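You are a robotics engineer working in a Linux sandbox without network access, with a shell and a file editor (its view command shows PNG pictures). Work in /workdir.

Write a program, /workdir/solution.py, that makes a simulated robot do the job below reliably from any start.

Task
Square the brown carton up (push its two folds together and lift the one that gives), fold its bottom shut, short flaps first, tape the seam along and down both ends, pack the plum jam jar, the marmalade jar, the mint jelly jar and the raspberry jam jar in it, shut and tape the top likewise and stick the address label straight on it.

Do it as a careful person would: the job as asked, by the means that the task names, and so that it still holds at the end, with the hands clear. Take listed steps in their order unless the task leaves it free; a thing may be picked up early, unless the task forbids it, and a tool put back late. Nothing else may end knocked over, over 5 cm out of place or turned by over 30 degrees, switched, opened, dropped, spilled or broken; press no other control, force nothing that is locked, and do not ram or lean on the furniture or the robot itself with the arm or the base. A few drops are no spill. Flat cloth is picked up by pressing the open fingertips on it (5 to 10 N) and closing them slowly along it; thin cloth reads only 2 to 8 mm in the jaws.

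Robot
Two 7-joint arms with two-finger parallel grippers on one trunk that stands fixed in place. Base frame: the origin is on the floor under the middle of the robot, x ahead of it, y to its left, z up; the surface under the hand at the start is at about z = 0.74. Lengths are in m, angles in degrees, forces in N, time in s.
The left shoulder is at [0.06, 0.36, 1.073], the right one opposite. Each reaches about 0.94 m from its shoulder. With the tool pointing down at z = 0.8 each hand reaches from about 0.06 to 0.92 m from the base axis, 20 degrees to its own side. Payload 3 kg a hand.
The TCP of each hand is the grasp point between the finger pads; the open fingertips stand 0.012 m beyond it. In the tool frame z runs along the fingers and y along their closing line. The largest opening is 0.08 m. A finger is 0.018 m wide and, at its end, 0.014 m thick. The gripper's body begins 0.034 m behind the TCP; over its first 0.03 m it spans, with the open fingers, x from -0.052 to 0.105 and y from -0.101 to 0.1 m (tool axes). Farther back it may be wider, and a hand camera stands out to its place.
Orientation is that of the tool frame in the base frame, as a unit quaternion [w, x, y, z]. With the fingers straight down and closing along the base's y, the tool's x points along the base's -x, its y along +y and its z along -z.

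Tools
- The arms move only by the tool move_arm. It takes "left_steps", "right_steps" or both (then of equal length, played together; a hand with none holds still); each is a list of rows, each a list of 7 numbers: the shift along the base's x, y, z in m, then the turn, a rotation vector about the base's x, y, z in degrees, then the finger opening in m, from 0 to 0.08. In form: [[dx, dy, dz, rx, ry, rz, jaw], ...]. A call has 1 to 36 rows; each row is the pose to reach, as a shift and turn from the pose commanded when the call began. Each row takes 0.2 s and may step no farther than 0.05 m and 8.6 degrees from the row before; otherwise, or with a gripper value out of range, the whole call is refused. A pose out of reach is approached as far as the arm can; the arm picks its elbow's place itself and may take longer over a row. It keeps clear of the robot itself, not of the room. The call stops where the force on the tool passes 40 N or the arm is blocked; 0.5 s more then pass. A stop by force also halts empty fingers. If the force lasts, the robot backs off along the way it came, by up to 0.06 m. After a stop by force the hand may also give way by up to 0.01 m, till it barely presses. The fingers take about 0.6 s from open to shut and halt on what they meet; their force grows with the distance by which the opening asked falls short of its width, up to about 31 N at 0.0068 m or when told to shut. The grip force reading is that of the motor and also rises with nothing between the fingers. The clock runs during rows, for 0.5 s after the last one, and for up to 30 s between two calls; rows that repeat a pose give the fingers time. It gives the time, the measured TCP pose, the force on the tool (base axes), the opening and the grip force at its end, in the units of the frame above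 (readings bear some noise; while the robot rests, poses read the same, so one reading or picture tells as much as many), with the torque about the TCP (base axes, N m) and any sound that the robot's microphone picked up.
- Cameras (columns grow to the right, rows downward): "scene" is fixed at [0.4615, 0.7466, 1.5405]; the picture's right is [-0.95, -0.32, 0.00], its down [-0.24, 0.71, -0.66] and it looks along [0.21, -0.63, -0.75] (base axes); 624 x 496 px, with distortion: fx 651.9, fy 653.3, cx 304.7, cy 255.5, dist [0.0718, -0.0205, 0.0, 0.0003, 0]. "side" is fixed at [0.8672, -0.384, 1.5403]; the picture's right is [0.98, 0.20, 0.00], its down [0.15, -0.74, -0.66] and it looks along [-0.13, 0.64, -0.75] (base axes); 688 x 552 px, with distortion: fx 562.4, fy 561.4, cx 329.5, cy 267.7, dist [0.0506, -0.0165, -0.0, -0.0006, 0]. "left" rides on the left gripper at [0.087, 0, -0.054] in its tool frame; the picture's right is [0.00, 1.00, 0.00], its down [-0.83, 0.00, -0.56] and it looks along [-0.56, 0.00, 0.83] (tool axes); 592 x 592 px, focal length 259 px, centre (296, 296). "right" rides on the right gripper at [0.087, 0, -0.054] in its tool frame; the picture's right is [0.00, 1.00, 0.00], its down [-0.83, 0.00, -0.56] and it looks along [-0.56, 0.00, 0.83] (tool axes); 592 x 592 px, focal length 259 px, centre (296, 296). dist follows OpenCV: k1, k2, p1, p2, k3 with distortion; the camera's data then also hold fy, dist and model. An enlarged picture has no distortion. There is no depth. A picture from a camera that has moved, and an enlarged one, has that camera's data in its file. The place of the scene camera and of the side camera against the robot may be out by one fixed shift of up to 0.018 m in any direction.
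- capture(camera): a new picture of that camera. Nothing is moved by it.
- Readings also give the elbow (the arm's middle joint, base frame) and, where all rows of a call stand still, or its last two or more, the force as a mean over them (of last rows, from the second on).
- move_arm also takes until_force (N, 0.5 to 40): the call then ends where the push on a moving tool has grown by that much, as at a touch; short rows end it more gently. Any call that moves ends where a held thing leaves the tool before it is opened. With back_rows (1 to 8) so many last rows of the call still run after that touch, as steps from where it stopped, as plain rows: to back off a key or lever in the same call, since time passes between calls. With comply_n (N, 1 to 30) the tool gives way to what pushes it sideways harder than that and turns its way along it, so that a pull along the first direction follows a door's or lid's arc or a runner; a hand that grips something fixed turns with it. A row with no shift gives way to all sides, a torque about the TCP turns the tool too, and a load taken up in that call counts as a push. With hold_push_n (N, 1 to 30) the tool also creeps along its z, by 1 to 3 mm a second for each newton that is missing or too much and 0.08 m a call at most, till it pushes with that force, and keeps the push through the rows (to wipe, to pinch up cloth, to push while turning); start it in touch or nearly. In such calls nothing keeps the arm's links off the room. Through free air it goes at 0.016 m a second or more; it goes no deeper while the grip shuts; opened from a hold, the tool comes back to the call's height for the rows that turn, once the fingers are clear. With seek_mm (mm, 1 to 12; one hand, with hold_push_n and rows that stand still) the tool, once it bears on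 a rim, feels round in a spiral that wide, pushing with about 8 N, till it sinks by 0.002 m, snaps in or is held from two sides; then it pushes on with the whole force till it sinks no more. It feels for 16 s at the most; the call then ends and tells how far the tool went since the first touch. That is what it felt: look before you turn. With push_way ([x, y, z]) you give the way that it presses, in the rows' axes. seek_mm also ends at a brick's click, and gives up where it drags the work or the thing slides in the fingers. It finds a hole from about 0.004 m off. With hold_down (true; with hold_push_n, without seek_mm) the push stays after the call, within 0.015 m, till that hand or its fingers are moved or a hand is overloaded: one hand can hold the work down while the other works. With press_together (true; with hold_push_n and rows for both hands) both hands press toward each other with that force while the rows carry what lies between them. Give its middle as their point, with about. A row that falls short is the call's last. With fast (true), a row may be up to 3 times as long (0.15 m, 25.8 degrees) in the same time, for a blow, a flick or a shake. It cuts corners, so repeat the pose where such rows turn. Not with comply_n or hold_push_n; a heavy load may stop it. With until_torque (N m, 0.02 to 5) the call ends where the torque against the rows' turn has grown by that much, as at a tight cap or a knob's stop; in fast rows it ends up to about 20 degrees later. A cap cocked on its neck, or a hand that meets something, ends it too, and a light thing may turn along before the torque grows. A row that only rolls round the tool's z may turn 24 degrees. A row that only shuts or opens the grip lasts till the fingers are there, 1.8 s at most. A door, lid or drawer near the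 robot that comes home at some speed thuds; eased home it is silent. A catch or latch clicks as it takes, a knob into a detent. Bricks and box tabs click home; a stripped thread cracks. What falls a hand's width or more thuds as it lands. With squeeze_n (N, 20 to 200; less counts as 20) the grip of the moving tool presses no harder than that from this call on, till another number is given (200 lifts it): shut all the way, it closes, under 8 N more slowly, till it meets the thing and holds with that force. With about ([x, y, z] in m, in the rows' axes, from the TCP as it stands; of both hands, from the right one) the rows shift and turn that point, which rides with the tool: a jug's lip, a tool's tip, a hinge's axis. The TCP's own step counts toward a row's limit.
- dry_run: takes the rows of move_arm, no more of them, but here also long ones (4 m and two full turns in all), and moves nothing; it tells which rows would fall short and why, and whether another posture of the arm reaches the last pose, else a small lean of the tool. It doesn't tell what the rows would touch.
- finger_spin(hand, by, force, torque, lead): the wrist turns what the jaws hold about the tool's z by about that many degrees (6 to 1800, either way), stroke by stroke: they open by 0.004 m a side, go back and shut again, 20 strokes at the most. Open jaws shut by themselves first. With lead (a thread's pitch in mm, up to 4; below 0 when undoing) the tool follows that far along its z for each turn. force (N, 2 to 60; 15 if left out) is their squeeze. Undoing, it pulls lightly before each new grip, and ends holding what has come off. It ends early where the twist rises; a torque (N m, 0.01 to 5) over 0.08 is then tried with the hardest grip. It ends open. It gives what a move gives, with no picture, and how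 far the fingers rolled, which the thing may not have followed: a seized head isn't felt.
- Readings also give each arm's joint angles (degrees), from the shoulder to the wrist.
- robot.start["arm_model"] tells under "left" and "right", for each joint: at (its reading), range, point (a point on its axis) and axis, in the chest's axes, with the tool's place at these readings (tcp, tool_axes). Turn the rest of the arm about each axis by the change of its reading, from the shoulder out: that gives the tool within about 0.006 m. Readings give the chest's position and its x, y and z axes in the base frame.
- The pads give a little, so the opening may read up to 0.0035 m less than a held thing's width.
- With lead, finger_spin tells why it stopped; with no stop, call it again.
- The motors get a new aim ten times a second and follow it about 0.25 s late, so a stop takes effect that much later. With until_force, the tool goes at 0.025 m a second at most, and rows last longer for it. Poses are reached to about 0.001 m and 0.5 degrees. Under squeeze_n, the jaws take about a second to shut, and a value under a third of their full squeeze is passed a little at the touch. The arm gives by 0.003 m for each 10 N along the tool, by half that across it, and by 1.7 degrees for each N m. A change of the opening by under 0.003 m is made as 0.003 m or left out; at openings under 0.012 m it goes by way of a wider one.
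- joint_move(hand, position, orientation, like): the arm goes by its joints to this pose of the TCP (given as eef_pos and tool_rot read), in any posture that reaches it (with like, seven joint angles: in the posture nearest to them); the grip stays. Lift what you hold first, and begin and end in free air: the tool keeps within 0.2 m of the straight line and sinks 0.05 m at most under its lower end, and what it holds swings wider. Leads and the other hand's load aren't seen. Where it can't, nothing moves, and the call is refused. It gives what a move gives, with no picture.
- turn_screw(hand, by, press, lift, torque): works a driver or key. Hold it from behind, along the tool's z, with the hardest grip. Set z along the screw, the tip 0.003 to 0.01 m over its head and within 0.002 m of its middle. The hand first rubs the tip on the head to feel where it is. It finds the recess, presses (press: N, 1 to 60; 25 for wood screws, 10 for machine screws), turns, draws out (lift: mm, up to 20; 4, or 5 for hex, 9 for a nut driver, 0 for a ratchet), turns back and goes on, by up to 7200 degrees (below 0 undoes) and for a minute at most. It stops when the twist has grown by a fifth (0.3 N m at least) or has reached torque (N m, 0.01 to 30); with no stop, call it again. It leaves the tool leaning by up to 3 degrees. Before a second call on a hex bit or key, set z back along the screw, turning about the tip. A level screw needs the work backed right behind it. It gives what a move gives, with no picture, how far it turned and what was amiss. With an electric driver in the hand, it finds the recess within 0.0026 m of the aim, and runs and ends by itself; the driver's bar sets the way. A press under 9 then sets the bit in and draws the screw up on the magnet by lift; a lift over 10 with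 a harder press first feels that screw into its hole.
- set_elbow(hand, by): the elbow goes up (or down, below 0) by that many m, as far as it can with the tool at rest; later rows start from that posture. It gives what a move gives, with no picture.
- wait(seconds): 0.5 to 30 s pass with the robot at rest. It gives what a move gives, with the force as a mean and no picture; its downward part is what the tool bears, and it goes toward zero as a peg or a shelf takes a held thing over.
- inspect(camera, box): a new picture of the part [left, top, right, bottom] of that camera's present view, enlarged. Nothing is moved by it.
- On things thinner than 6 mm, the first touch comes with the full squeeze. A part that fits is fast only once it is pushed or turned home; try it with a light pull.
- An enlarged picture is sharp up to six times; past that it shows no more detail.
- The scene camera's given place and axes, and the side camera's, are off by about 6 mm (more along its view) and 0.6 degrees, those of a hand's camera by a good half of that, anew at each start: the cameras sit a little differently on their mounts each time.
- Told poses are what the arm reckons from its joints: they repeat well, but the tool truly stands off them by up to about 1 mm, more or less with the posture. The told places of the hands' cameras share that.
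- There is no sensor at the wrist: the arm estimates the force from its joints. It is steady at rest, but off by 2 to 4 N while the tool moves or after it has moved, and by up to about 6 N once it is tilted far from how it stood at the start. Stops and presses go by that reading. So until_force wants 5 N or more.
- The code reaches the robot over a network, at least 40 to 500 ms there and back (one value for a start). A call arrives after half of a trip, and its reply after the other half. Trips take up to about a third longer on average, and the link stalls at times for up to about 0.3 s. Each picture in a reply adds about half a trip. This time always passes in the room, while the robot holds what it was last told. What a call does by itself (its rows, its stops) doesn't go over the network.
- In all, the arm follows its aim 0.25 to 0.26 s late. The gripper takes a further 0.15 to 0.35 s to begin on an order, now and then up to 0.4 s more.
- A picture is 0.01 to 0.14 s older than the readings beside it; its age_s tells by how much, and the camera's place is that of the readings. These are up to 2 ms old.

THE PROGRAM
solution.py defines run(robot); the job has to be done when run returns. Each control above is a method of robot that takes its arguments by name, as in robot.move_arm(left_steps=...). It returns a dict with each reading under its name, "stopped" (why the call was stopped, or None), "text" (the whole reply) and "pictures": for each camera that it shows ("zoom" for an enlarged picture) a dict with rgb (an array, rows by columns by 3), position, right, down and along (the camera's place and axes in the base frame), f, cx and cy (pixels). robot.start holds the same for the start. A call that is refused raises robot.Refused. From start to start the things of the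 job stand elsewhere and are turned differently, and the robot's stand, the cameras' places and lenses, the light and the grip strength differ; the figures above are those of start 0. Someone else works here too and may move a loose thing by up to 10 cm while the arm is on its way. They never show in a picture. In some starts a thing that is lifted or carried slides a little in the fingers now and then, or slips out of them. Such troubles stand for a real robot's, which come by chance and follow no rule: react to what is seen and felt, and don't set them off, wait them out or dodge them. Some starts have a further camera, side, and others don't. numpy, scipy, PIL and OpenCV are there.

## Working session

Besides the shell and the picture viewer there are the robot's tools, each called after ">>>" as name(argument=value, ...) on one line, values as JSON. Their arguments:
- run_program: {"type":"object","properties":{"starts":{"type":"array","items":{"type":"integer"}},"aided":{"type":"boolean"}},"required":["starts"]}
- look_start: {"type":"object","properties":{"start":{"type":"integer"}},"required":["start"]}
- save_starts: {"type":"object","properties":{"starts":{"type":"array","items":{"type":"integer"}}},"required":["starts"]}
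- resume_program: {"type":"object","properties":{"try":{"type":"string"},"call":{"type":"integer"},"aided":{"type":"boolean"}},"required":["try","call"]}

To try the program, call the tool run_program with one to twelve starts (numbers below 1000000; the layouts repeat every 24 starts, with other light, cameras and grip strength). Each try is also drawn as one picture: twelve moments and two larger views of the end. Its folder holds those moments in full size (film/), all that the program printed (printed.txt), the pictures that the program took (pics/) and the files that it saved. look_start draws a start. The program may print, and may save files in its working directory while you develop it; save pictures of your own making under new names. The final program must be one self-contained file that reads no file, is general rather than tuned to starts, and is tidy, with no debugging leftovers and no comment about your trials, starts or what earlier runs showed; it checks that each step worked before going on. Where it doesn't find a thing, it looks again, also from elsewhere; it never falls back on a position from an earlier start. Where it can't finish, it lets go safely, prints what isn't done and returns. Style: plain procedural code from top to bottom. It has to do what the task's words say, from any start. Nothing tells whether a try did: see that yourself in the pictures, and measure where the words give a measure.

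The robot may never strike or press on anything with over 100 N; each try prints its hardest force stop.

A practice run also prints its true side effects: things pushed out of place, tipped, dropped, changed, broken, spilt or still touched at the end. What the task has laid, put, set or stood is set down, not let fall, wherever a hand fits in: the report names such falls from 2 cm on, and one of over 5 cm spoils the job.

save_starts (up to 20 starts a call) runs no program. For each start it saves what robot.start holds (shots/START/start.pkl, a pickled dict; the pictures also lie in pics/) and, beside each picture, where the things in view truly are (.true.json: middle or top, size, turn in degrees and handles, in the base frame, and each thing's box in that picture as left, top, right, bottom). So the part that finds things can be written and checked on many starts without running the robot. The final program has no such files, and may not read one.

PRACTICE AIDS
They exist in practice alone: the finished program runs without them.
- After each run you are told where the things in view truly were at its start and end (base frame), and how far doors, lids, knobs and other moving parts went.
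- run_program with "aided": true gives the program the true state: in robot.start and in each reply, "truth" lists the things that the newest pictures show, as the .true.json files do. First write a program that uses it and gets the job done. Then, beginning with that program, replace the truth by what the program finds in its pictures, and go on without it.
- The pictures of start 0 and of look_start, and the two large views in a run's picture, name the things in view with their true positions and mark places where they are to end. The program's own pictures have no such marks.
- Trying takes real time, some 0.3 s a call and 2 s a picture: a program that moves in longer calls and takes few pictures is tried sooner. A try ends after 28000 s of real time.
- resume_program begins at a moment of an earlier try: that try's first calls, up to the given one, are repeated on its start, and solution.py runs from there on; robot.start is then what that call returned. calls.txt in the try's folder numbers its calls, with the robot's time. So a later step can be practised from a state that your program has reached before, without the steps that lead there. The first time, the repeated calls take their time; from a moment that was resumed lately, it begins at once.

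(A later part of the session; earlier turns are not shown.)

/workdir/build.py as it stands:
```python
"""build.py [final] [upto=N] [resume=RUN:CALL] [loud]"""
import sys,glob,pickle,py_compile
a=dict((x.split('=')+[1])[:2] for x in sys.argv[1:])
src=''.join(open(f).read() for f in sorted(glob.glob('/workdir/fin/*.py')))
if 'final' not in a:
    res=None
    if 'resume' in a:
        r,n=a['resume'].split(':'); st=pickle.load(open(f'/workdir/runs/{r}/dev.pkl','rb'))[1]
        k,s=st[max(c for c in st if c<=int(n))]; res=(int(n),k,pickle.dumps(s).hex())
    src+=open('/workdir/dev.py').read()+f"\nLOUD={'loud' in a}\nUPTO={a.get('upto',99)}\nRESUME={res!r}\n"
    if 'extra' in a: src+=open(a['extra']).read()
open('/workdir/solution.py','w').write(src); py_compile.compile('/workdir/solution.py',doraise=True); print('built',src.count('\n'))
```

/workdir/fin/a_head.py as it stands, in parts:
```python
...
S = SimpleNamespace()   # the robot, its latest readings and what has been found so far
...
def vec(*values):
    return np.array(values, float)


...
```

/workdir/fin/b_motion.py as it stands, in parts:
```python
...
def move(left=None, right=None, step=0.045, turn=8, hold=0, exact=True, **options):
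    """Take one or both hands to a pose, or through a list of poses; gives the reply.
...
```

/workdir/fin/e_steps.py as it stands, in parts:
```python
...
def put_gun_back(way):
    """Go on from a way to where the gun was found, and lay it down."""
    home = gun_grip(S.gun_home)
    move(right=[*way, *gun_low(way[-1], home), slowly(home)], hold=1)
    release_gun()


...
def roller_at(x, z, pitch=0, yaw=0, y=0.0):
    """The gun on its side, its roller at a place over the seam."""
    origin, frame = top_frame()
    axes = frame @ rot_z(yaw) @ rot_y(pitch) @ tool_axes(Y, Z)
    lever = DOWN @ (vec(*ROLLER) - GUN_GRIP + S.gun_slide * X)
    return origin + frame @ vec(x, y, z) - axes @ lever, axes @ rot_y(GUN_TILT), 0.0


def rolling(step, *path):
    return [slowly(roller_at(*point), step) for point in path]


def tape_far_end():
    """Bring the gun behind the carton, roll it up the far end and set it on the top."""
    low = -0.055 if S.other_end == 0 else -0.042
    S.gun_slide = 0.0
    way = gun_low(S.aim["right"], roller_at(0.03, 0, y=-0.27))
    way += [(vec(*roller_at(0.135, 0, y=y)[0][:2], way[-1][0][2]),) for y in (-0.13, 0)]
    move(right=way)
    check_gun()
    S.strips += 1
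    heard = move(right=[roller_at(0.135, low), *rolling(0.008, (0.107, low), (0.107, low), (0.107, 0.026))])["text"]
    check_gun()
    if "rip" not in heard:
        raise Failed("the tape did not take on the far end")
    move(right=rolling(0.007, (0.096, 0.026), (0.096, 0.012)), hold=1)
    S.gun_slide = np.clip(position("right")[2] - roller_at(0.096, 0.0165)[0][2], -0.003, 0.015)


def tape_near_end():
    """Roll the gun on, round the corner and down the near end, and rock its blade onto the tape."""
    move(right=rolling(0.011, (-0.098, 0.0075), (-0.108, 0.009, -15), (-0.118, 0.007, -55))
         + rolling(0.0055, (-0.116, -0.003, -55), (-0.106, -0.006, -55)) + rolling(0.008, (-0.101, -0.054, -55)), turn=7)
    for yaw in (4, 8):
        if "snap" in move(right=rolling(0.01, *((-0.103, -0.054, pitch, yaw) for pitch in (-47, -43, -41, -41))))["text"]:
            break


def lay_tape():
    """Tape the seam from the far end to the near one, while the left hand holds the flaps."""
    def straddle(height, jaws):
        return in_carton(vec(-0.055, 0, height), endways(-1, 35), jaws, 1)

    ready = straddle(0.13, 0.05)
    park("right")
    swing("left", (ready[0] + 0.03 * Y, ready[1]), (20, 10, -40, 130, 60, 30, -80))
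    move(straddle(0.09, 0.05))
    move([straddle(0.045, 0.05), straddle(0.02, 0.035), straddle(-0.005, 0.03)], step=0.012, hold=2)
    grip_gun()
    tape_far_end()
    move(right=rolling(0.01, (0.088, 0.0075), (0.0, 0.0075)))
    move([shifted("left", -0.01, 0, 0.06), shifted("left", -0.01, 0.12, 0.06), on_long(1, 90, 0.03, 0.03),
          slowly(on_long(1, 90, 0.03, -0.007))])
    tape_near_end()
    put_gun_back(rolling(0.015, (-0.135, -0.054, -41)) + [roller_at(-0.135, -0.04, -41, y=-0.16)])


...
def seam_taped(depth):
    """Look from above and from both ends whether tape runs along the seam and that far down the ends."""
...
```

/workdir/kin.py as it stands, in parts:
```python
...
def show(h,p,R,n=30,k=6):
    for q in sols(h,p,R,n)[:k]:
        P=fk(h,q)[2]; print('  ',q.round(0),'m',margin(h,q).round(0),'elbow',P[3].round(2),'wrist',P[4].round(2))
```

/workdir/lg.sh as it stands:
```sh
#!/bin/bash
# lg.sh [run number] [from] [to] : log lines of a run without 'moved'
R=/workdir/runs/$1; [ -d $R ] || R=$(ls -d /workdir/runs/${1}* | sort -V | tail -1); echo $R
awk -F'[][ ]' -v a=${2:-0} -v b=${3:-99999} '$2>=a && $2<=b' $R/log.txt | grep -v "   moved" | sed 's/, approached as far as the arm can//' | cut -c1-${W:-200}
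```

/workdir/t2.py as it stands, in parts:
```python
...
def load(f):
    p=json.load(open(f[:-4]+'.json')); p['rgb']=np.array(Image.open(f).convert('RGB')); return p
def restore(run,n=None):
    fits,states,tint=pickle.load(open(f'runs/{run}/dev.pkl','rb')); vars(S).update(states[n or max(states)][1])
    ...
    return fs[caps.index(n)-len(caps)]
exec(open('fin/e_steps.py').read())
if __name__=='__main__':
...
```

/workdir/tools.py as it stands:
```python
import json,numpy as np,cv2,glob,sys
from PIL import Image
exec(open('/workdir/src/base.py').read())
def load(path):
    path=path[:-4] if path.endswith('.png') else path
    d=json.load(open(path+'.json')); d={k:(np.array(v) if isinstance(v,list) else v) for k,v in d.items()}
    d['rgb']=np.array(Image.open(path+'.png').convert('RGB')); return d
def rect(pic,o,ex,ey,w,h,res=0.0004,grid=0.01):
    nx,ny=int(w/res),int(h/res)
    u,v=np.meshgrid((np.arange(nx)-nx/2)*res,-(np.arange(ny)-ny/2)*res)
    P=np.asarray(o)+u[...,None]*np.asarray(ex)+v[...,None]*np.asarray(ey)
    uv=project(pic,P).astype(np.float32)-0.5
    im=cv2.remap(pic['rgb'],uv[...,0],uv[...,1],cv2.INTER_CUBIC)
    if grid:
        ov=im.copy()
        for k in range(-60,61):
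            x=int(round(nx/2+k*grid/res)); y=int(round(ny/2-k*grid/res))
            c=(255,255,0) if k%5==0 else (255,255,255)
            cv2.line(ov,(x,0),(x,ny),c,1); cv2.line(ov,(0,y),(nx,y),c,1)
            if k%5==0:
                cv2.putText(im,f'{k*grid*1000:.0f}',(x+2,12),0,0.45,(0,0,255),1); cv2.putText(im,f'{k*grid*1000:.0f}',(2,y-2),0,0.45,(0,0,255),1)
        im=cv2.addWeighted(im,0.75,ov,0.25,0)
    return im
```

>>> resume_program(try="075_start7", call=129, aided=true)

```text
start 7: the program ran to its end; ended at 326 s after 7 calls; force stops 0; side effects: jp carton back bottom is still touched; jp carton front bottom is still touched; jp gun is still touched; picture: runs/078_start7/film.png
truly, at the start (base frame, m): brown carton middle [0.725, 0.113, 0.742], turned -90.0 degrees; plum jam jar middle [0.61, 0.32, 0.773], turned -90.0 degrees; brown carton inside top [0.683, 0.112, 0.813], turned -90.0 degrees; marmalade jar middle [0.62, 0.425, 0.773], turned -95.0 degrees; mint jelly jar middle [0.726, 0.309, 0.773], turned -54.0 degrees; raspberry jam jar middle [0.731, 0.436, 0.773], turned -84.0 degrees; address label middle [0.837, 0.304, 0.815], turned -85.0 degrees; brown carton back bottom flap middle [0.643, -0.028, 0.751], turned to 0.0 degrees (shut 90.0, open 0.0); brown carton back wall middle [0.726, -0.027, 0.751], turned to 178.0 degrees (shut 90.0, open 0.0); brown carton right bottom flap middle [0.647, -0.058, 0.744], turned to -0.0 degrees (shut 90.0, open 0.0); brown carton right wall middle [0.727, -0.058, 0.744], turned to 2.0 degrees (shut 90.0, open 0.0); brown carton front bottom flap middle [0.641, 0.112, 0.742], turned to 0.0 degrees (shut 90.0, open 0.0); brown carton left bottom flap middle [0.645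, 0.142, 0.748], turned to 0.0 degrees (shut 90.0, open 0.0); brown carton back top flap middle [0.81, -0.027, 0.751], turned to 0.0 degrees (shut 90.0, open 0.0); brown carton left wall middle [0.725, 0.143, 0.748], turned to 2.0 degrees (shut 90.0, open 0.0); brown carton right top flap middle [0.807, -0.057, 0.744], turned to -0.0 degrees (shut 90.0, open 0.0)
truly, at the end (base frame, m): brown carton middle [0.66, 0.12, 0.859], turned 170.0 degrees; plum jam jar middle [0.61, 0.32, 0.773], turned -90.0 degrees; brown carton inside top [0.647, 0.049, 0.901], turned 170.0 degrees; marmalade jar middle [0.62, 0.425, 0.773], turned -95.0 degrees; mint jelly jar middle [0.726, 0.309, 0.773], turned -54.0 degrees; raspberry jam jar middle [0.731, 0.436, 0.773], turned -84.0 degrees; address label middle [0.837, 0.304, 0.815], turned -85.0 degrees; brown carton right bottom flap middle [0.578, 0.06, 0.903], turned to 90.0 degrees (shut 90.0, open 0.0); brown carton back bottom flap middle [0.634, 0.015, 0.907], turned to 90.3 degrees (shut 90.0, open 0.0); brown carton front bottom flap middle [0.653, 0.085, 0.907], turned to 90.3 degrees (shut 90.0, open 0.0); red tape gun middle [0.825, 0.015, 1.043], turned -120.0 degrees; brown carton right wall middle [0.544, 0.068, 0.859], turned to 87.3 degrees (shut 90.0, open 0.0); brown carton back wall middle [0.628, -0.02, 0.859], turned to 92.7 degrees (shut 90.0, open 0.0); brown carton left bottom flap middle [0.709, 0.039, 0.903], turned to 90.0 degrees (shut 90.0, open 0.0); brown carton right top flap middle [0.544, 0.068, 0.779], turned to -0.0 degrees (shut 90.0, open 0.0); brown carton left wall middle [0.744, 0.031, 0.859], turned to 87.3 degrees (shut 90.0, open 0.0)
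truly, parts that move: brown carton back bottom flap turns from 90 (shut) to 0 (open) degrees: 0 at the start, 0 to 90.3 on the way, 90.3 at the end; brown carton back wall turns from 90 (shut) to 0 (open) degrees: 178 at the start, 92.7 to 178 on the way, 92.7 at the end; brown carton right bottom flap turns from 90 (shut) to 0 (open) degrees: -0 at the start, -0 to 90 on the way, 90 at the end; brown carton right wall turns from 90 (shut) to 0 (open) degrees: 2 at the start, 2 to 87.3 on the way, 87.3 at the end; brown carton front bottom flap turns from 90 (shut) to 0 (open) degrees: 0 at the start, 0 to 90.3 on the way, 90.3 at the end; brown carton left bottom flap turns from 90 (shut) to 0 (open) degrees: 0 at the start, 0 to 90 on the way, 90 at the end; brown carton back top flap turns from 90 (shut) to 0 (open) degrees: 0 at the start, 0 to 0 on the way, 0 at the end; brown carton left wall turns from 90 (shut) to 0 (open) degrees: 2 at the start, 2 to 87.3 on the way, 87.3 at the end
pry 0 [3.7 0.1 0.8] 0.0237 1
[136 326s] END
```

```bash
cd /workdir; python3 - <<'E'
s=open('fin/e_steps.py').read()
s=s.replace('''    """Bring the gun behind the carton, roll it up the far end and set it on the top."""''','''    """Bring the gun behind the carton, roll it up the far end and set it on the top.

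    The handle twists in the fingers, so the hand has to keep moving inward for the roller to keep its pressure.
    """''')
s=s.replace("way += [(vec(*roller_at(0.135, 0, y=y)[0][:2], way[-1][0][2]),) for y in (-0.13, 0)]",
"way += [(vec(*point[:2], way[-1][0][2]), axes) for point, axes, _ in (roller_at(0.135, 0, -10, y=y) for y in (-0.13, 0))]")
s=s.replace("""    heard = move(right=[roller_at(0.135, low), *rolling(0.008, (0.107, low), (0.107, low), (0.107, 0.026))])["text"]""",
"""    heard = move(right=[roller_at(0.135, low, -10),
                        *rolling(0.008, (0.106, low, -10), (0.088, -0.012, -10), (0.107, 0.026))])["text"]""")
old=s[s.index("    move(right=rolling(0.011, (-0.098"):s.index("def lay_tape():")]
new='''    move(right=rolling(0.011, (-0.098, 0.0075)) + rolling(0.022, (-0.108, 0.009, -15), (-0.118, 0.007, -55), (-0.118, 0.003, -72)))
    move(right=rolling(0.0055, (-0.116, -0.003, -72), (-0.108, -0.006, -72)) + rolling(0.008, (-0.104, -0.054, -72)))
    for x, yaw in ((-0.103, 4), (-0.097, 6)):
        if "snap" in move(right=rolling(0.012, *((x, -0.054, pitch, yaw) for pitch in (-47, -43, -41, -41))))["text"]:
            break


'''
s=s.replace(old,new)
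open('fin/e_steps.py','w').write(s)
E
cat > x1.py <<'E'
def experiment():
    lay_tape(); S.carton[4:8] = 90
    print(seam_taped(0.06))
E
python3 build.py resume=075_start7:118 extra=x1.py
```

```text
built 1550
```

>>> resume_program(try="075_start7", call=118, aided=true)

```text
start 7: the program crashed; ended at 340 s after 17 calls; force stops 0; side effects: jp carton front bottom is still touched; jp gun is still touched; picture: runs/079_start7/film.png
truly, at the start (base frame, m): brown carton middle [0.725, 0.113, 0.742], turned -90.0 degrees; plum jam jar middle [0.61, 0.32, 0.773], turned -90.0 degrees; brown carton inside top [0.683, 0.112, 0.813], turned -90.0 degrees; marmalade jar middle [0.62, 0.425, 0.773], turned -95.0 degrees; mint jelly jar middle [0.726, 0.309, 0.773], turned -54.0 degrees; raspberry jam jar middle [0.731, 0.436, 0.773], turned -84.0 degrees; address label middle [0.837, 0.304, 0.815], turned -85.0 degrees; brown carton back bottom flap middle [0.643, -0.028, 0.751], turned to 0.0 degrees (shut 90.0, open 0.0); brown carton back wall middle [0.726, -0.027, 0.751], turned to 178.0 degrees (shut 90.0, open 0.0); brown carton right bottom flap middle [0.647, -0.058, 0.744], turned to -0.0 degrees (shut 90.0, open 0.0); brown carton right wall middle [0.727, -0.058, 0.744], turned to 2.0 degrees (shut 90.0, open 0.0); brown carton front bottom flap middle [0.641, 0.112, 0.742], turned to 0.0 degrees (shut 90.0, open 0.0); brown carton left bottom flap middle [0.645, 0.142, 0.748], turned to 0.0 degrees (shut 90.0, open 0.0); brown carton back top flap middle [0.81, -0.027, 0.751], turned to 0.0 degrees (shut 90.0, open 0.0); brown carton left wall middle [0.725, 0.143, 0.748], turned to 2.0 degrees (shut 90.0, open 0.0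); brown carton right top flap middle [0.807, -0.057, 0.744], turned to -0.0 degrees (shut 90.0, open 0.0)
truly, at the end (base frame, m): brown carton middle [0.662, 0.119, 0.859], turned 169.0 degrees; plum jam jar middle [0.61, 0.32, 0.773], turned -90.0 degrees; brown carton inside top [0.649, 0.049, 0.901], turned 169.0 degrees; marmalade jar middle [0.62, 0.425, 0.773], turned -95.0 degrees; mint jelly jar middle [0.726, 0.309, 0.773], turned -54.0 degrees; raspberry jam jar middle [0.731, 0.436, 0.773], turned -84.0 degrees; address label middle [0.837, 0.304, 0.815], turned -85.0 degrees; brown carton front bottom flap middle [0.655, 0.084, 0.907], turned to 90.3 degrees (shut 90.0, open 0.0); red tape gun middle [0.428, 0.088, 1.014], turned -11.0 degrees; brown carton left bottom flap middle [0.711, 0.039, 0.903], turned to 90.0 degrees (shut 90.0, open 0.0); brown carton right bottom flap middle [0.58, 0.06, 0.903], turned to 90.0 degrees (shut 90.0, open 0.0); brown carton back bottom flap middle [0.636, 0.014, 0.907], turned to 90.3 degrees (shut 90.0, open 0.0); brown carton right wall middle [0.546, 0.068, 0.859], turned to 87.4 degrees (shut 90.0, open 0.0); brown carton left wall middle [0.746, 0.03, 0.859], turned to 87.4 degrees (shut 90.0, open 0.0); brown carton back wall middle [0.63, -0.021, 0.859], turned to 92.6 degrees (shut 90.0, open 0.0); brown carton front top flap middle [0.662, 0.118, 0.775], turned to 1.2 degrees (shut 90.0, open 0.0)
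truly, parts that move: brown carton back bottom flap turns from 90 (shut) to 0 (open) degrees: 0 at the start, -89.9 to 90.4 on the way, 90.3 at the end; brown carton back wall turns from 90 (shut) to 0 (open) degrees: 178 at the start, 46.3 to 178 on the way, 92.6 at the end; brown carton right bottom flap turns from 90 (shut) to 0 (open) degrees: -0 at the start, -0.1 to 110.8 on the way, 90 at the end; brown carton right wall turns from 90 (shut) to 0 (open) degrees: 2 at the start, 2 to 133.7 on the way, 87.4 at the end; brown carton front bottom flap turns from 90 (shut) to 0 (open) degrees: 0 at the start, -88.7 to 90.4 on the way, 90.3 at the end; brown carton left bottom flap turns from 90 (shut) to 0 (open) degrees: 0 at the start, 0 to 112.2 on the way, 90 at the end; brown carton back top flap turns from 90 (shut) to 0 (open) degrees: 0 at the start, -1.4 to 1.8 on the way, 0.2 at the end; brown carton left wall turns from 90 (shut) to 0 (open) degrees: 2 at the start, 2 to 133.7 on the way, 87.4 at the end
[135] tape_near_end:1082 right hand out of reach: row 21 (row 21: joint 5 at its end (1 is at the shoulder); short by 0.007 m and 2.0 degrees)
[135 340s] END
Traceback (most recent call last):
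  File "solution.py", line 1536, in run
    try: experiment() if "experiment" in globals() else work(steps)
         ~~~~~~~~~~^^
  File "solution.py", line 1549, in experiment
    lay_tape(); S.carton[4:8] = 90
    ~~~~~~~~^^
  File "solution.py", line 1104, in lay_tape
    tape_near_end()
    ~~~~~~~~~~~~~^^
  File "solution.py", line 1082, in tape_near_end
    move(right=rolling(0.011, (-0.098, 0.0075)) + rolling(0.022, (-0.108, 0.009, -15), (-0.118, 0.007, -55), (-0.118, 0.003, -72)))
    ~~~~^^^^^^^^^^^^^^^^^^^^^^^^^^^^^^^^^^^^^^^^^^^^^^^^^^^^^^^^^^^^^^^^^^^^^^^^^^^^^^^^^^^^^^^^^^^^^^^^^^^^^^^^^^^^^^^^^^^^^^^^^^^
  File "solution.py", line 165, in move
    raise Failed(f"the {hand} hand cannot reach its pose")
<run_path>.Failed: the right hand cannot reach its pose
```

```bash
cd /workdir; W=200 ./lg.sh 079 127 200 | grep "TAPE\|_end\|put_gun\|FIT\|lay_tape"; grep "moved red" runs/079*/log.txt | cut -c1-120
```

```text
[128 312s] tape_far_end:1068 r[0.778 0.023 0.96 ] F[ 0  1 -4] w0.0220 g22
[130 319s] tape_far_end:1071 r[0.781 0.022 1.112] F[ 0  0 -4] w0.0220 g22 heard: rip
[132 324s] tape_far_end:1076 r[0.771 0.023 1.106] F[0 0 8] w0.0220 g22 heard: rip
[133 326s] lay_tape:1101 r[0.677 0.041 1.106] F[ 3  0 18] w0.0220 g22 heard: rip, rip
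[134 329s] lay_tape:1102 l[0.652 0.102 0.923] F[-8  2 14] w0.0596
[135 334s] tape_near_end:1082 r[0.382 0.096 1.021] F[ 0  1 -3] w0.0228 g22 right hand out of reach: row 21 (row 21: joint 5 at its end (1 is at the shoulder); short by 0.007 m and 2.0 degrees) heard: 
[128 312s]    moved red tape gun [0.806, -0.317, 0.769] 28.0 -> [0.802, 0.02, 0.922] -5.0 91
[130 319s]    moved red tape gun [0.802, 0.02, 0.922] -5.0 -> [0.798, 0.019, 1.068] -100.0 89
[133 326s]    moved red tape gun [0.788, 0.02, 1.062] -133.0 -> [0.694, 0.038, 1.062] -148.0 90
[135 334s]    moved red tape gun [0.693, 0.038, 1.061] 177.0 -> [0.428, 0.088, 1.014] -11.0 90
```

```bash
cd /workdir; python3 - <<'E'
s=open('fin/e_steps.py').read()
old=s[s.index("    move(right=rolling(0.011, (-0.098"):s.index("def lay_tape():")]
new='''    deep = np.interp(S.reading["right_finger_force"], (22, 32), (-0.094, -0.101))     # a weak grip gives more
    move(right=rolling(0.011, (-0.098, 0.0075)) + rolling(0.022, (-0.108, 0.009, -15), (-0.119, 0.011, -55)))
    move(right=rolling(0.0055, (-0.117, 0.001, -55), (-0.109, -0.003, -55)) + rolling(0.008, (deep, -0.052, -55)))
    for yaw in (4, 8):
        if "snap" in move(right=rolling(0.01, *((deep - 0.002, -0.052, pitch, yaw) for pitch in (-47, -43, -41, -41))))["text"]:
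            break


'''
s=s.replace(old,new)
open('fin/e_steps.py','w').write(s)
E
cat > x1.py <<'E'
def experiment():
    tape_near_end()
    put_gun_back(rolling(0.015, (-0.135, -0.054, -41)) + [roller_at(-0.135, -0.04, -41, y=-0.16)])
    S.carton[4:8] = 90
    print(seam_taped(0.06))
E
python3 build.py resume=079_start7:134 extra=x1.py; tail -5 runs/079_start7/calls.txt
```

```text
built 1553
131 324.4 s capture
132 326.4 s move_arm
133 329.3 s move_arm
134 334.2 s move_arm
135 340.0 s move_arm
```

>>> resume_program(try="079_start7", call=134, aided=true)

```text
start 7: the program ran to its end; ended at 372 s after 15 calls; force stops 0; side effects: none; picture: runs/080_start7/film.png
truly, at the start (base frame, m): brown carton middle [0.725, 0.113, 0.742], turned -90.0 degrees; plum jam jar middle [0.61, 0.32, 0.773], turned -90.0 degrees; brown carton inside top [0.683, 0.112, 0.813], turned -90.0 degrees; marmalade jar middle [0.62, 0.425, 0.773], turned -95.0 degrees; mint jelly jar middle [0.726, 0.309, 0.773], turned -54.0 degrees; raspberry jam jar middle [0.731, 0.436, 0.773], turned -84.0 degrees; address label middle [0.837, 0.304, 0.815], turned -85.0 degrees; brown carton back bottom flap middle [0.643, -0.028, 0.751], turned to 0.0 degrees (shut 90.0, open 0.0); brown carton back wall middle [0.726, -0.027, 0.751], turned to 178.0 degrees (shut 90.0, open 0.0); brown carton right bottom flap middle [0.647, -0.058, 0.744], turned to -0.0 degrees (shut 90.0, open 0.0); brown carton right wall middle [0.727, -0.058, 0.744], turned to 2.0 degrees (shut 90.0, open 0.0); brown carton front bottom flap middle [0.641, 0.112, 0.742], turned to 0.0 degrees (shut 90.0, open 0.0); brown carton left bottom flap middle [0.645, 0.142, 0.748], turned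 to 0.0 degrees (shut 90.0, open 0.0); brown carton back top flap middle [0.81, -0.027, 0.751], turned to 0.0 degrees (shut 90.0, open 0.0); brown carton left wall middle [0.725, 0.143, 0.748], turned to 2.0 degrees (shut 90.0, open 0.0); brown carton right top flap middle [0.807, -0.057, 0.744], turned to -0.0 degrees (shut 90.0, open 0.0)
truly, at the end (base frame, m): brown carton middle [0.662, 0.122, 0.859], turned 173.0 degrees; plum jam jar middle [0.61, 0.32, 0.773], turned -90.0 degrees; brown carton inside top [0.653, 0.051, 0.901], turned 173.0 degrees; marmalade jar middle [0.62, 0.425, 0.773], turned -95.0 degrees; mint jelly jar middle [0.726, 0.309, 0.773], turned -54.0 degrees; raspberry jam jar middle [0.731, 0.436, 0.773], turned -84.0 degrees; address label middle [0.837, 0.304, 0.815], turned -85.0 degrees; brown carton right bottom flap middle [0.584, 0.058, 0.903], turned to 90.0 degrees (shut 90.0, open 0.0); brown carton right wall middle [0.549, 0.063, 0.859], turned to 87.3 degrees (shut 90.0, open 0.0); brown carton back bottom flap middle [0.642, 0.016, 0.907], turned to 90.3 degrees (shut 90.0, open 0.0); brown carton front bottom flap middle [0.657, 0.087, 0.907], turned to 90.3 degrees (shut 90.0, open 0.0); brown carton back wall middle [0.638, -0.02, 0.859], turned to 92.7 degrees (shut 90.0, open 0.0); brown carton right top flap middle [0.549, 0.064, 0.779], turned to -0.0 degrees (shut 90.0, open 0.0); brown carton left bottom flap middle [0.716, 0.045, 0.903], turned to 90.0 degrees (shut 90.0, open 0.0); brown carton back top flap middle [0.638, -0.019, 0.775], turned to 1.0 degrees (shut 90.0, open 0.0); brown carton front top flap middle [0.662, 0.122, 0.775], turned to 0.2 degrees (shut 90.0, open 0.0)
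truly, parts that move: brown carton back bottom flap turns from 90 (shut) to 0 (open) degrees: 0 at the start, 0 to 90.3 on the way, 90.3 at the end; brown carton back wall turns from 90 (shut) to 0 (open) degrees: 178 at the start, 92.6 to 178 on the way, 92.7 at the end; brown carton right bottom flap turns from 90 (shut) to 0 (open) degrees: -0 at the start, -0 to 90 on the way, 90 at the end; brown carton right wall turns from 90 (shut) to 0 (open) degrees: 2 at the start, 2 to 87.4 on the way, 87.3 at the end; brown carton front bottom flap turns from 90 (shut) to 0 (open) degrees: 0 at the start, 0 to 90.4 on the way, 90.3 at the end; brown carton left bottom flap turns from 90 (shut) to 0 (open) degrees: 0 at the start, 0 to 90 on the way, 90 at the end; brown carton back top flap turns from 90 (shut) to 0 (open) degrees: 0 at the start, -0.2 to 1 on the way, 1 at the end; brown carton left wall turns from 90 (shut) to 0 (open) degrees: 2 at the start, 2 to 87.4 on the way, 87.3 at the end
False
[149 372s] END
```

```bash
cd /workdir; W=200 ./lg.sh 080 127 200 | grep "TAPE\|_end\|put_gun\|FIT\|lay_tape"; grep "moved red" runs/080*/log.txt | cut -c1-120
```

```text
[135 334s] tape_near_end:1083 r[0.398 0.093 1.05 ] F[ 1  0 -4] w0.0227 g22 heard: rip, rip
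[136 338s] tape_near_end:1084 r[0.421 0.089 0.987] F[-2  0 -5] w0.0246 g22
[137 341s] tape_near_end:1086 r[0.453 0.078 1.016] F[-7  2  1] w0.0251 g22
[138 344s] tape_near_end:1086 r[0.453 0.07  1.015] F[-5  1 -1] w0.0253 g22
[139 346s] put_gun_back:1031 r[ 0.777 -0.352  0.77 ] F[ 0 -1 -3] w0.0220 g22 heard: snap
[146 364s] FIT standing [0.65  0.052] [-6. 87. 83. 83. 85. 85.] 0.92 T[0.662 0.122 0.859] y173.0 t90 in[0.653, 0.051, 0.901] bbf=90 btf=1 bw=93 fbf=90 ftf=0 lbf=90 lw=87 rbf=90 rtf=-0 rw=87
[146 364s] TAPE True [0.43 0.45 0.47 0.49 0.47 0.44 0.39 0.37 0.38 0.42] slide 0.0024
[149 372s] TAPE False [0.01 0.   0.  ] slide 0.0024
[136 338s]    moved red tape gun [0.443, 0.084, 1.036] -12.0 -> [0.465, 0.08, 0.968] -13.0 90
[137 341s]    moved red tape gun [0.465, 0.08, 0.968] -13.0 -> [0.49, 0.071, 0.987] -12.0 89
[139 346s]    moved red tape gun [0.491, 0.065, 0.986] -10.0 -> [0.81, -0.315, 0.769] 27.0 0
```

```bash
cd /workdir; cat kin.py; python3 - <<'E'
import pickle
s=pickle.load(open('/workdir/shots/7/start.pkl','rb'))
for j in s['arm_model']['right']['joints'] if 'joints' in s['arm_model']['right'] else [s['arm_model']['right']]: print(j)
E
```

```text
import pickle,numpy as np
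from tools import *
M=pickle.load(open('/workdir/shots/17/start.pkl','rb'))['arm_model']
CH=A(0,0,1.073)
def _rm(a,t):
    K=np.array([[0,-a[2],a[1]],[a[2],0,-a[0]],[-a[1],a[0],0]]); return np.eye(3)+np.sin(t)*K+(1-np.cos(t))*K@K
MM={h:dict(at=np.array(M[h]['at']),rng=np.array(M[h]['range']),pt=np.array(M[h]['point'])+CH,ax=np.array([unit(a) for a in M[h]['axis']]),tcp=np.array(M[h]['tcp'])+CH,R=Rot.from_matrix(np.array(M[h]['tool_axes']).T).as_matrix()) for h in M}
def fk(h,q):
    m=MM[h]; R=np.eye(3); t=np.zeros(3); P=[];X=[]
    for i in range(7):
        p=R@m['pt'][i]+t; a=R@m['ax'][i]; P.append(p); X.append(a)
        Q=_rm(a,np.radians(q[i]-m['at'][i])); R=Q@R; t=Q@(t-p)+p
    return R@m['tcp']+t,R@m['R'],np.array(P),np.array(X)
def ik(h,p,R,q,iters=60,centre=0.0):
    m=MM[h]; q=np.array(q,float); mid=m['rng'].mean(1); half=(m['rng'][:,1]-m['rng'][:,0])/2
    for it in range(iters):
        pp,RR,P,X=fk(h,q)
        e=np.r_[p-pp,0.3*Rot.from_matrix(R@RR.T).as_rotvec()]
        if np.linalg.norm(e)<1e-4 and (centre==0 or it>iters//2): break
        J=np.vstack([np.cross(X,pp-P).T,0.3*X.T])
        Ji=J.T@np.linalg.inv(J@J.T+1e-4*np.eye(6))
        d=np.degrees(Ji@e)
        if centre and it<iters//2:
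            u=(q-mid)/half; d+=(np.eye(7)-Ji@J)@(-centre*u**5*10)
        s=np.abs(d).max(); d*=min(1,12/s) if s>0 else 1
        q=np.clip(q+d,m['rng'][:,0],m['rng'][:,1])
    pp,RR,P,X=fk(h,q)
    return q,np.linalg.norm(np.r_[p-pp,0.3*Rot.from_matrix(R@RR.T).as_rotvec()])
def margin(h,q): r=MM[h]['rng']; return np.minimum(q-r[:,0],r[:,1]-q).min()
def sols(h,p,R,n=30,seed=0):
    rg=np.random.default_rng(seed); r=MM[h]['rng']; out=[]
    for k in range(n):
        q=rg.uniform(r[:,0],r[:,1])*0.8; q[3]=rg.uniform(50,150)
        q,e=ik(h,p,R,q,80,1.0)
        if e<1e-3 and not any(np.abs(q-o).max()<20 for o in out): out.append(q)
    out.sort(key=lambda q:-margin(h,q))
    return out
def show(h,p,R,n=30,k=6):
    for q in sols(h,p,R,n)[:k]:
        P=fk(h,q)[2]; print('  ',q.round(0),'m',margin(h,q).round(0),'elbow',P[3].round(2),'wrist',P[4].round(2))
{'at': [27.89, 33.2, 3.88, 83.23, -2.38, 63.66, 32.2], 'range': [[-164.0, 164.0], [-99.0, 99.0], [-164.0, 164.0], [6.0, 174.0], [-164.0, 164.0], [-33.0, 179.0], [-209.0, 119.0]], 'point': [[0.06, -0.36, 0.0], [0.06, -0.36, 0.0], [0.2129, -0.2791, 0.2644], [0.2712, -0.2419, 0.2193], [0.5952, -0.0419, 0.1228], [0.5952, -0.0419, 0.1228], [0.6696, 0.0049, 0.0157]], 'axis': [[0.0, 0.0, 1.0], [-0.4678, 0.8838, 0.0], [0.484, 0.2562, 0.8367], [-0.5168, 0.8553, 0.0371], [0.7583, 0.4775, -0.4439], [-0.5329, 0.8462, 0.0], [-0.0002, -0.0002, -1.0]], 'slides': [False, False, False, False, False, False, False], 'tcp': [0.6696, 0.0049, -0.0843], 'tool_axes': [[-1.0, 0.0, 0.0002], [0.0, 1.0, -0.0002], [-0.0002, -0.0002, -1.0]]}
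```

```bash
cd /workdir; cat > t5.py <<'E'
import kin
from t2 import *
restore('079_start7',134)
for other in (0,90):
  S.other_end=other
  for name,a in (('far',(0.135,-0.055,-10)),('top',(0,0.0075,0)),('p-30',(-0.112,0.01,-30)),('p-55',(-0.119,0.011,-55)),('p-75',(-0.119,0.005,-75)),('p-75 low',(-0.108,-0.05,-75)),('p-90',(-0.108,-0.05,-90))):
    p,R,_=roller_at(*a); print(other,name,p.round(3)); kin.show('right',p,R,40,4)
E
python3 t5.py 2>&1 | cut -c1-150
```

```text
0 far [0.778 0.024 1.037]
   [12. 40. 12. 81. 85. 47. 54.] m 59.0 elbow [ 0.32 -0.29  1.26] wrist [ 0.66 -0.14  1.14]
   [ 31.  41. -15.  81.  99.  58.  54.] m 58.0 elbow [ 0.3  -0.24  1.26] wrist [ 0.66 -0.14  1.14]
   [-9. 48. 43. 83. 63. 34. 58.] m 51.0 elbow [ 0.34 -0.35  1.24] wrist [ 0.65 -0.14  1.13]
   [ 49.  47. -43.  82. 114.  70.  57.] m 50.0 elbow [ 0.28 -0.19  1.24] wrist [ 0.65 -0.14  1.13]
0 top [0.676 0.043 1.097]
   [ 13.  22.  14. 102.  89.  47.  62.] m 57.0 elbow [ 0.24 -0.3   1.34] wrist [ 0.57 -0.12  1.2 ]
   [ 54.  25. -35. 102. 102.  61.  63.] m 56.0 elbow [ 0.21 -0.23  1.33] wrist [ 0.57 -0.12  1.2 ]
   [-14.  28.  47. 102.  77.  36.  64.] m 55.0 elbow [ 0.27 -0.35  1.32] wrist [ 0.57 -0.12  1.2 ]
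   [ 74.  36. -62. 103. 113.  73.  67.] m 51.0 elbow [ 0.19 -0.17  1.31] wrist [ 0.56 -0.13  1.19]
0 p-30 [0.472 0.081 1.092]
   [ 11.  -3.  32. 133. 129.  34.   9.] m 35.0 elbow [ 0.1  -0.31  1.39] wrist [ 0.36 -0.07  1.21]
   [ 82.  -4. -37. 132. 129.  32.   6.] m 35.0 elbow [ 0.12 -0.32  1.39] wrist [ 0.36 -0.07  1.21]
   [-20.  -7.  63. 133. 129.  38.  12.] m 35.0 elbow [ 0.08 -0.29  1.39] wrist [ 0.35 -0.07  1.21]
   [111.  -7. -66. 131. 129.  29.   3.] m 35.0 elbow [ 0.13 -0.34  1.39] wrist [ 0.37 -0.07  1.22]
0 p-55 [0.399 0.094 1.05 ]
   [  5.  -7.  46. 142. 157.  40. -36.] m 7.0 elbow [ 0.07 -0.3   1.39] wrist [ 0.29 -0.06  1.17]
   [-32. -49.  84. 146. 158.  56.   4.] m 6.0 elbow [-0.09 -0.17  1.29] wrist [ 0.25 -0.05  1.13]
   [148.  49. -96. 147. 158.  56.   4.] m 6.0 elbow [-0.09 -0.17  1.29] wrist [ 0.25 -0.05  1.13]
   [ 52.  -5.  -1. 142. 158.  38. -42.] m 6.0 elbow [ 0.1  -0.32  1.39] wrist [ 0.3  -0.07  1.17]
0 p-75 [0.362 0.101 0.992]
0 p-75 low [0.373 0.099 0.937]
   [ -32.   58.   74.  144.  161.   50. -123.] m 3.0 elbow [ 0.34 -0.44  1.22] wrist [ 0.34 -0.11  1.01]
   [ -24.   37.   70.  146.  163.   56. -103.] m 1.0 elbow [ 0.29 -0.37  1.31] wrist [ 0.31 -0.1   1.03]
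0 p-90 [0.358 0.102 0.891]
   [ -30.   70.   65.  144.  150.   56. -143.] m 14.0 elbow [ 0.37 -0.45  1.15] wrist [ 0.32 -0.11  0.94]
   [ -16.   47.   59.  146.  156.   67. -123.] m 8.0 elbow [ 0.33 -0.37  1.26] wrist [ 0.3  -0.1   0.96]
   [ -39.  -71.  115.  146. -156.   68.  -32.] m 8.0 elbow [-0.14 -0.11  1.14] wrist [ 0.19 -0.04  0.94]
   [ 136.   61.  -63.  147. -160.   72.  -41.] m 4.0 elbow [-0.1  -0.1   1.19] wrist [ 0.2  -0.05  0.95]
90 far [0.778 0.024 0.968]
   [ 30.  46. -13.  81. 102.  58.  48.] m 53.0 elbow [ 0.32 -0.24  1.23] wrist [ 0.66 -0.14  1.08]
   [11. 46. 14. 80. 87. 46. 47.] m 53.0 elbow [ 0.34 -0.29  1.23] wrist [ 0.66 -0.14  1.08]
   [ 44.  51. -35.  82. 114.  67.  51.] m 48.0 elbow [ 0.3  -0.19  1.22] wrist [ 0.66 -0.14  1.07]
   [-7. 53. 41. 81. 67. 34. 50.] m 46.0 elbow [ 0.36 -0.34  1.21] wrist [ 0.66 -0.14  1.07]
90 top [0.676 0.043 1.028]
   [ 12.  28.  16. 102.  93.  46.  54.] m 65.0 elbow [ 0.27 -0.29  1.32] wrist [ 0.57 -0.12  1.14]
   [-18.  39.  54. 103.  75.  30.  56.] m 60.0 elbow [ 0.31 -0.37  1.29] wrist [ 0.57 -0.12  1.14]
   [ 45.  29. -24. 103. 105.  59.  56.] m 59.0 elbow [ 0.24 -0.23  1.31] wrist [ 0.57 -0.12  1.14]
   [ 68.  38. -53. 104. 116.  72.  60.] m 48.0 elbow [ 0.21 -0.17  1.29] wrist [ 0.57 -0.12  1.13]
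90 p-30 [0.472 0.081 1.023]
   [ 13.   5.  30. 133. 135.  38.  -4.] m 29.0 elbow [ 0.15 -0.3   1.38] wrist [ 0.37 -0.07  1.15]
   [ 59.   4. -17. 134. 135.  40.  -1.] m 29.0 elbow [ 0.13 -0.28  1.38] wrist [ 0.37 -0.07  1.15]
   [ 90.   6. -48. 134. 136.  42.   1.] m 28.0 elbow [ 0.12 -0.27  1.38] wrist [ 0.37 -0.07  1.15]
   [-27.  13.  71. 132. 136.  32. -12.] m 28.0 elbow [ 0.18 -0.33  1.37] wrist [ 0.39 -0.08  1.16]
90 p-55 [0.399 0.094 0.981]
   [ 12.   5.  38. 143. 161.  48. -49.] m 3.0 elbow [ 0.14 -0.29  1.38] wrist [ 0.31 -0.07  1.1 ]
   [ 63.   4. -13. 144. 161.  49. -45.] m 3.0 elbow [ 0.12 -0.28  1.38] wrist [ 0.3  -0.07  1.1 ]
   [-65.  -9. 116. 144. 161.  51. -39.] m 3.0 elbow [ 0.09 -0.25  1.38] wrist [ 0.29 -0.07  1.1 ]
   [130.  18. -78. 145. 162.  54. -30.] m 2.0 elbow [ 0.05 -0.22  1.37] wrist [ 0.28 -0.06  1.1 ]
90 p-75 [0.362 0.101 0.923]
   [ -31.   61.   72.  145.  160.   52. -125.] m 4.0 elbow [ 0.35 -0.44  1.21] wrist [ 0.33 -0.11  1.  ]
   [ -18.   34.   65.  147.  164.   60. -101.] m 0.0 elbow [ 0.28 -0.35  1.31] wrist [ 0.3  -0.09  1.02]
90 p-75 low [0.373 0.099 0.868]
   [ -26.   65.   63.  141.  152.   54. -124.] m 12.0 elbow [ 0.36 -0.43  1.17] wrist [ 0.34 -0.11  0.94]
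   [ -10.   42.   53.  143.  158.   64. -103.] m 6.0 elbow [ 0.32 -0.34  1.27] wrist [ 0.31 -0.1   0.96]
   [ -40.  -78.  116.  144. -159.   66.  -11.] m 5.0 elbow [-0.14 -0.1   1.1 ] wrist [ 0.21 -0.04  0.92]
   [ 135.   67.  -63.  145. -163.   70.  -21.] m 1.0 elbow [-0.1  -0.09  1.16] wrist [ 0.21 -0.05  0.94]
90 p-90 [0.358 0.102 0.822]
   [ -12.   60.   50.  140.  147.   70. -128.] m 17.0 elbow [ 0.37 -0.36  1.19] wrist [ 0.31 -0.11  0.89]
   [ -43.  -78.  125.  140. -148.   71.  -33.] m 16.0 elbow [-0.12 -0.09  1.09] wrist [ 0.19 -0.05  0.87]
   [ 151.  -84. -122.  137.  139.   54. -148.] m 13.0 elbow [ 0.37 -0.46  1.06] wrist [ 0.32 -0.12  0.87]
   [ 128.   66.  -52.  142. -154.   77.  -44.] m 10.0 elbow [-0.08 -0.08  1.16] wrist [ 0.2  -0.05  0.88]
```

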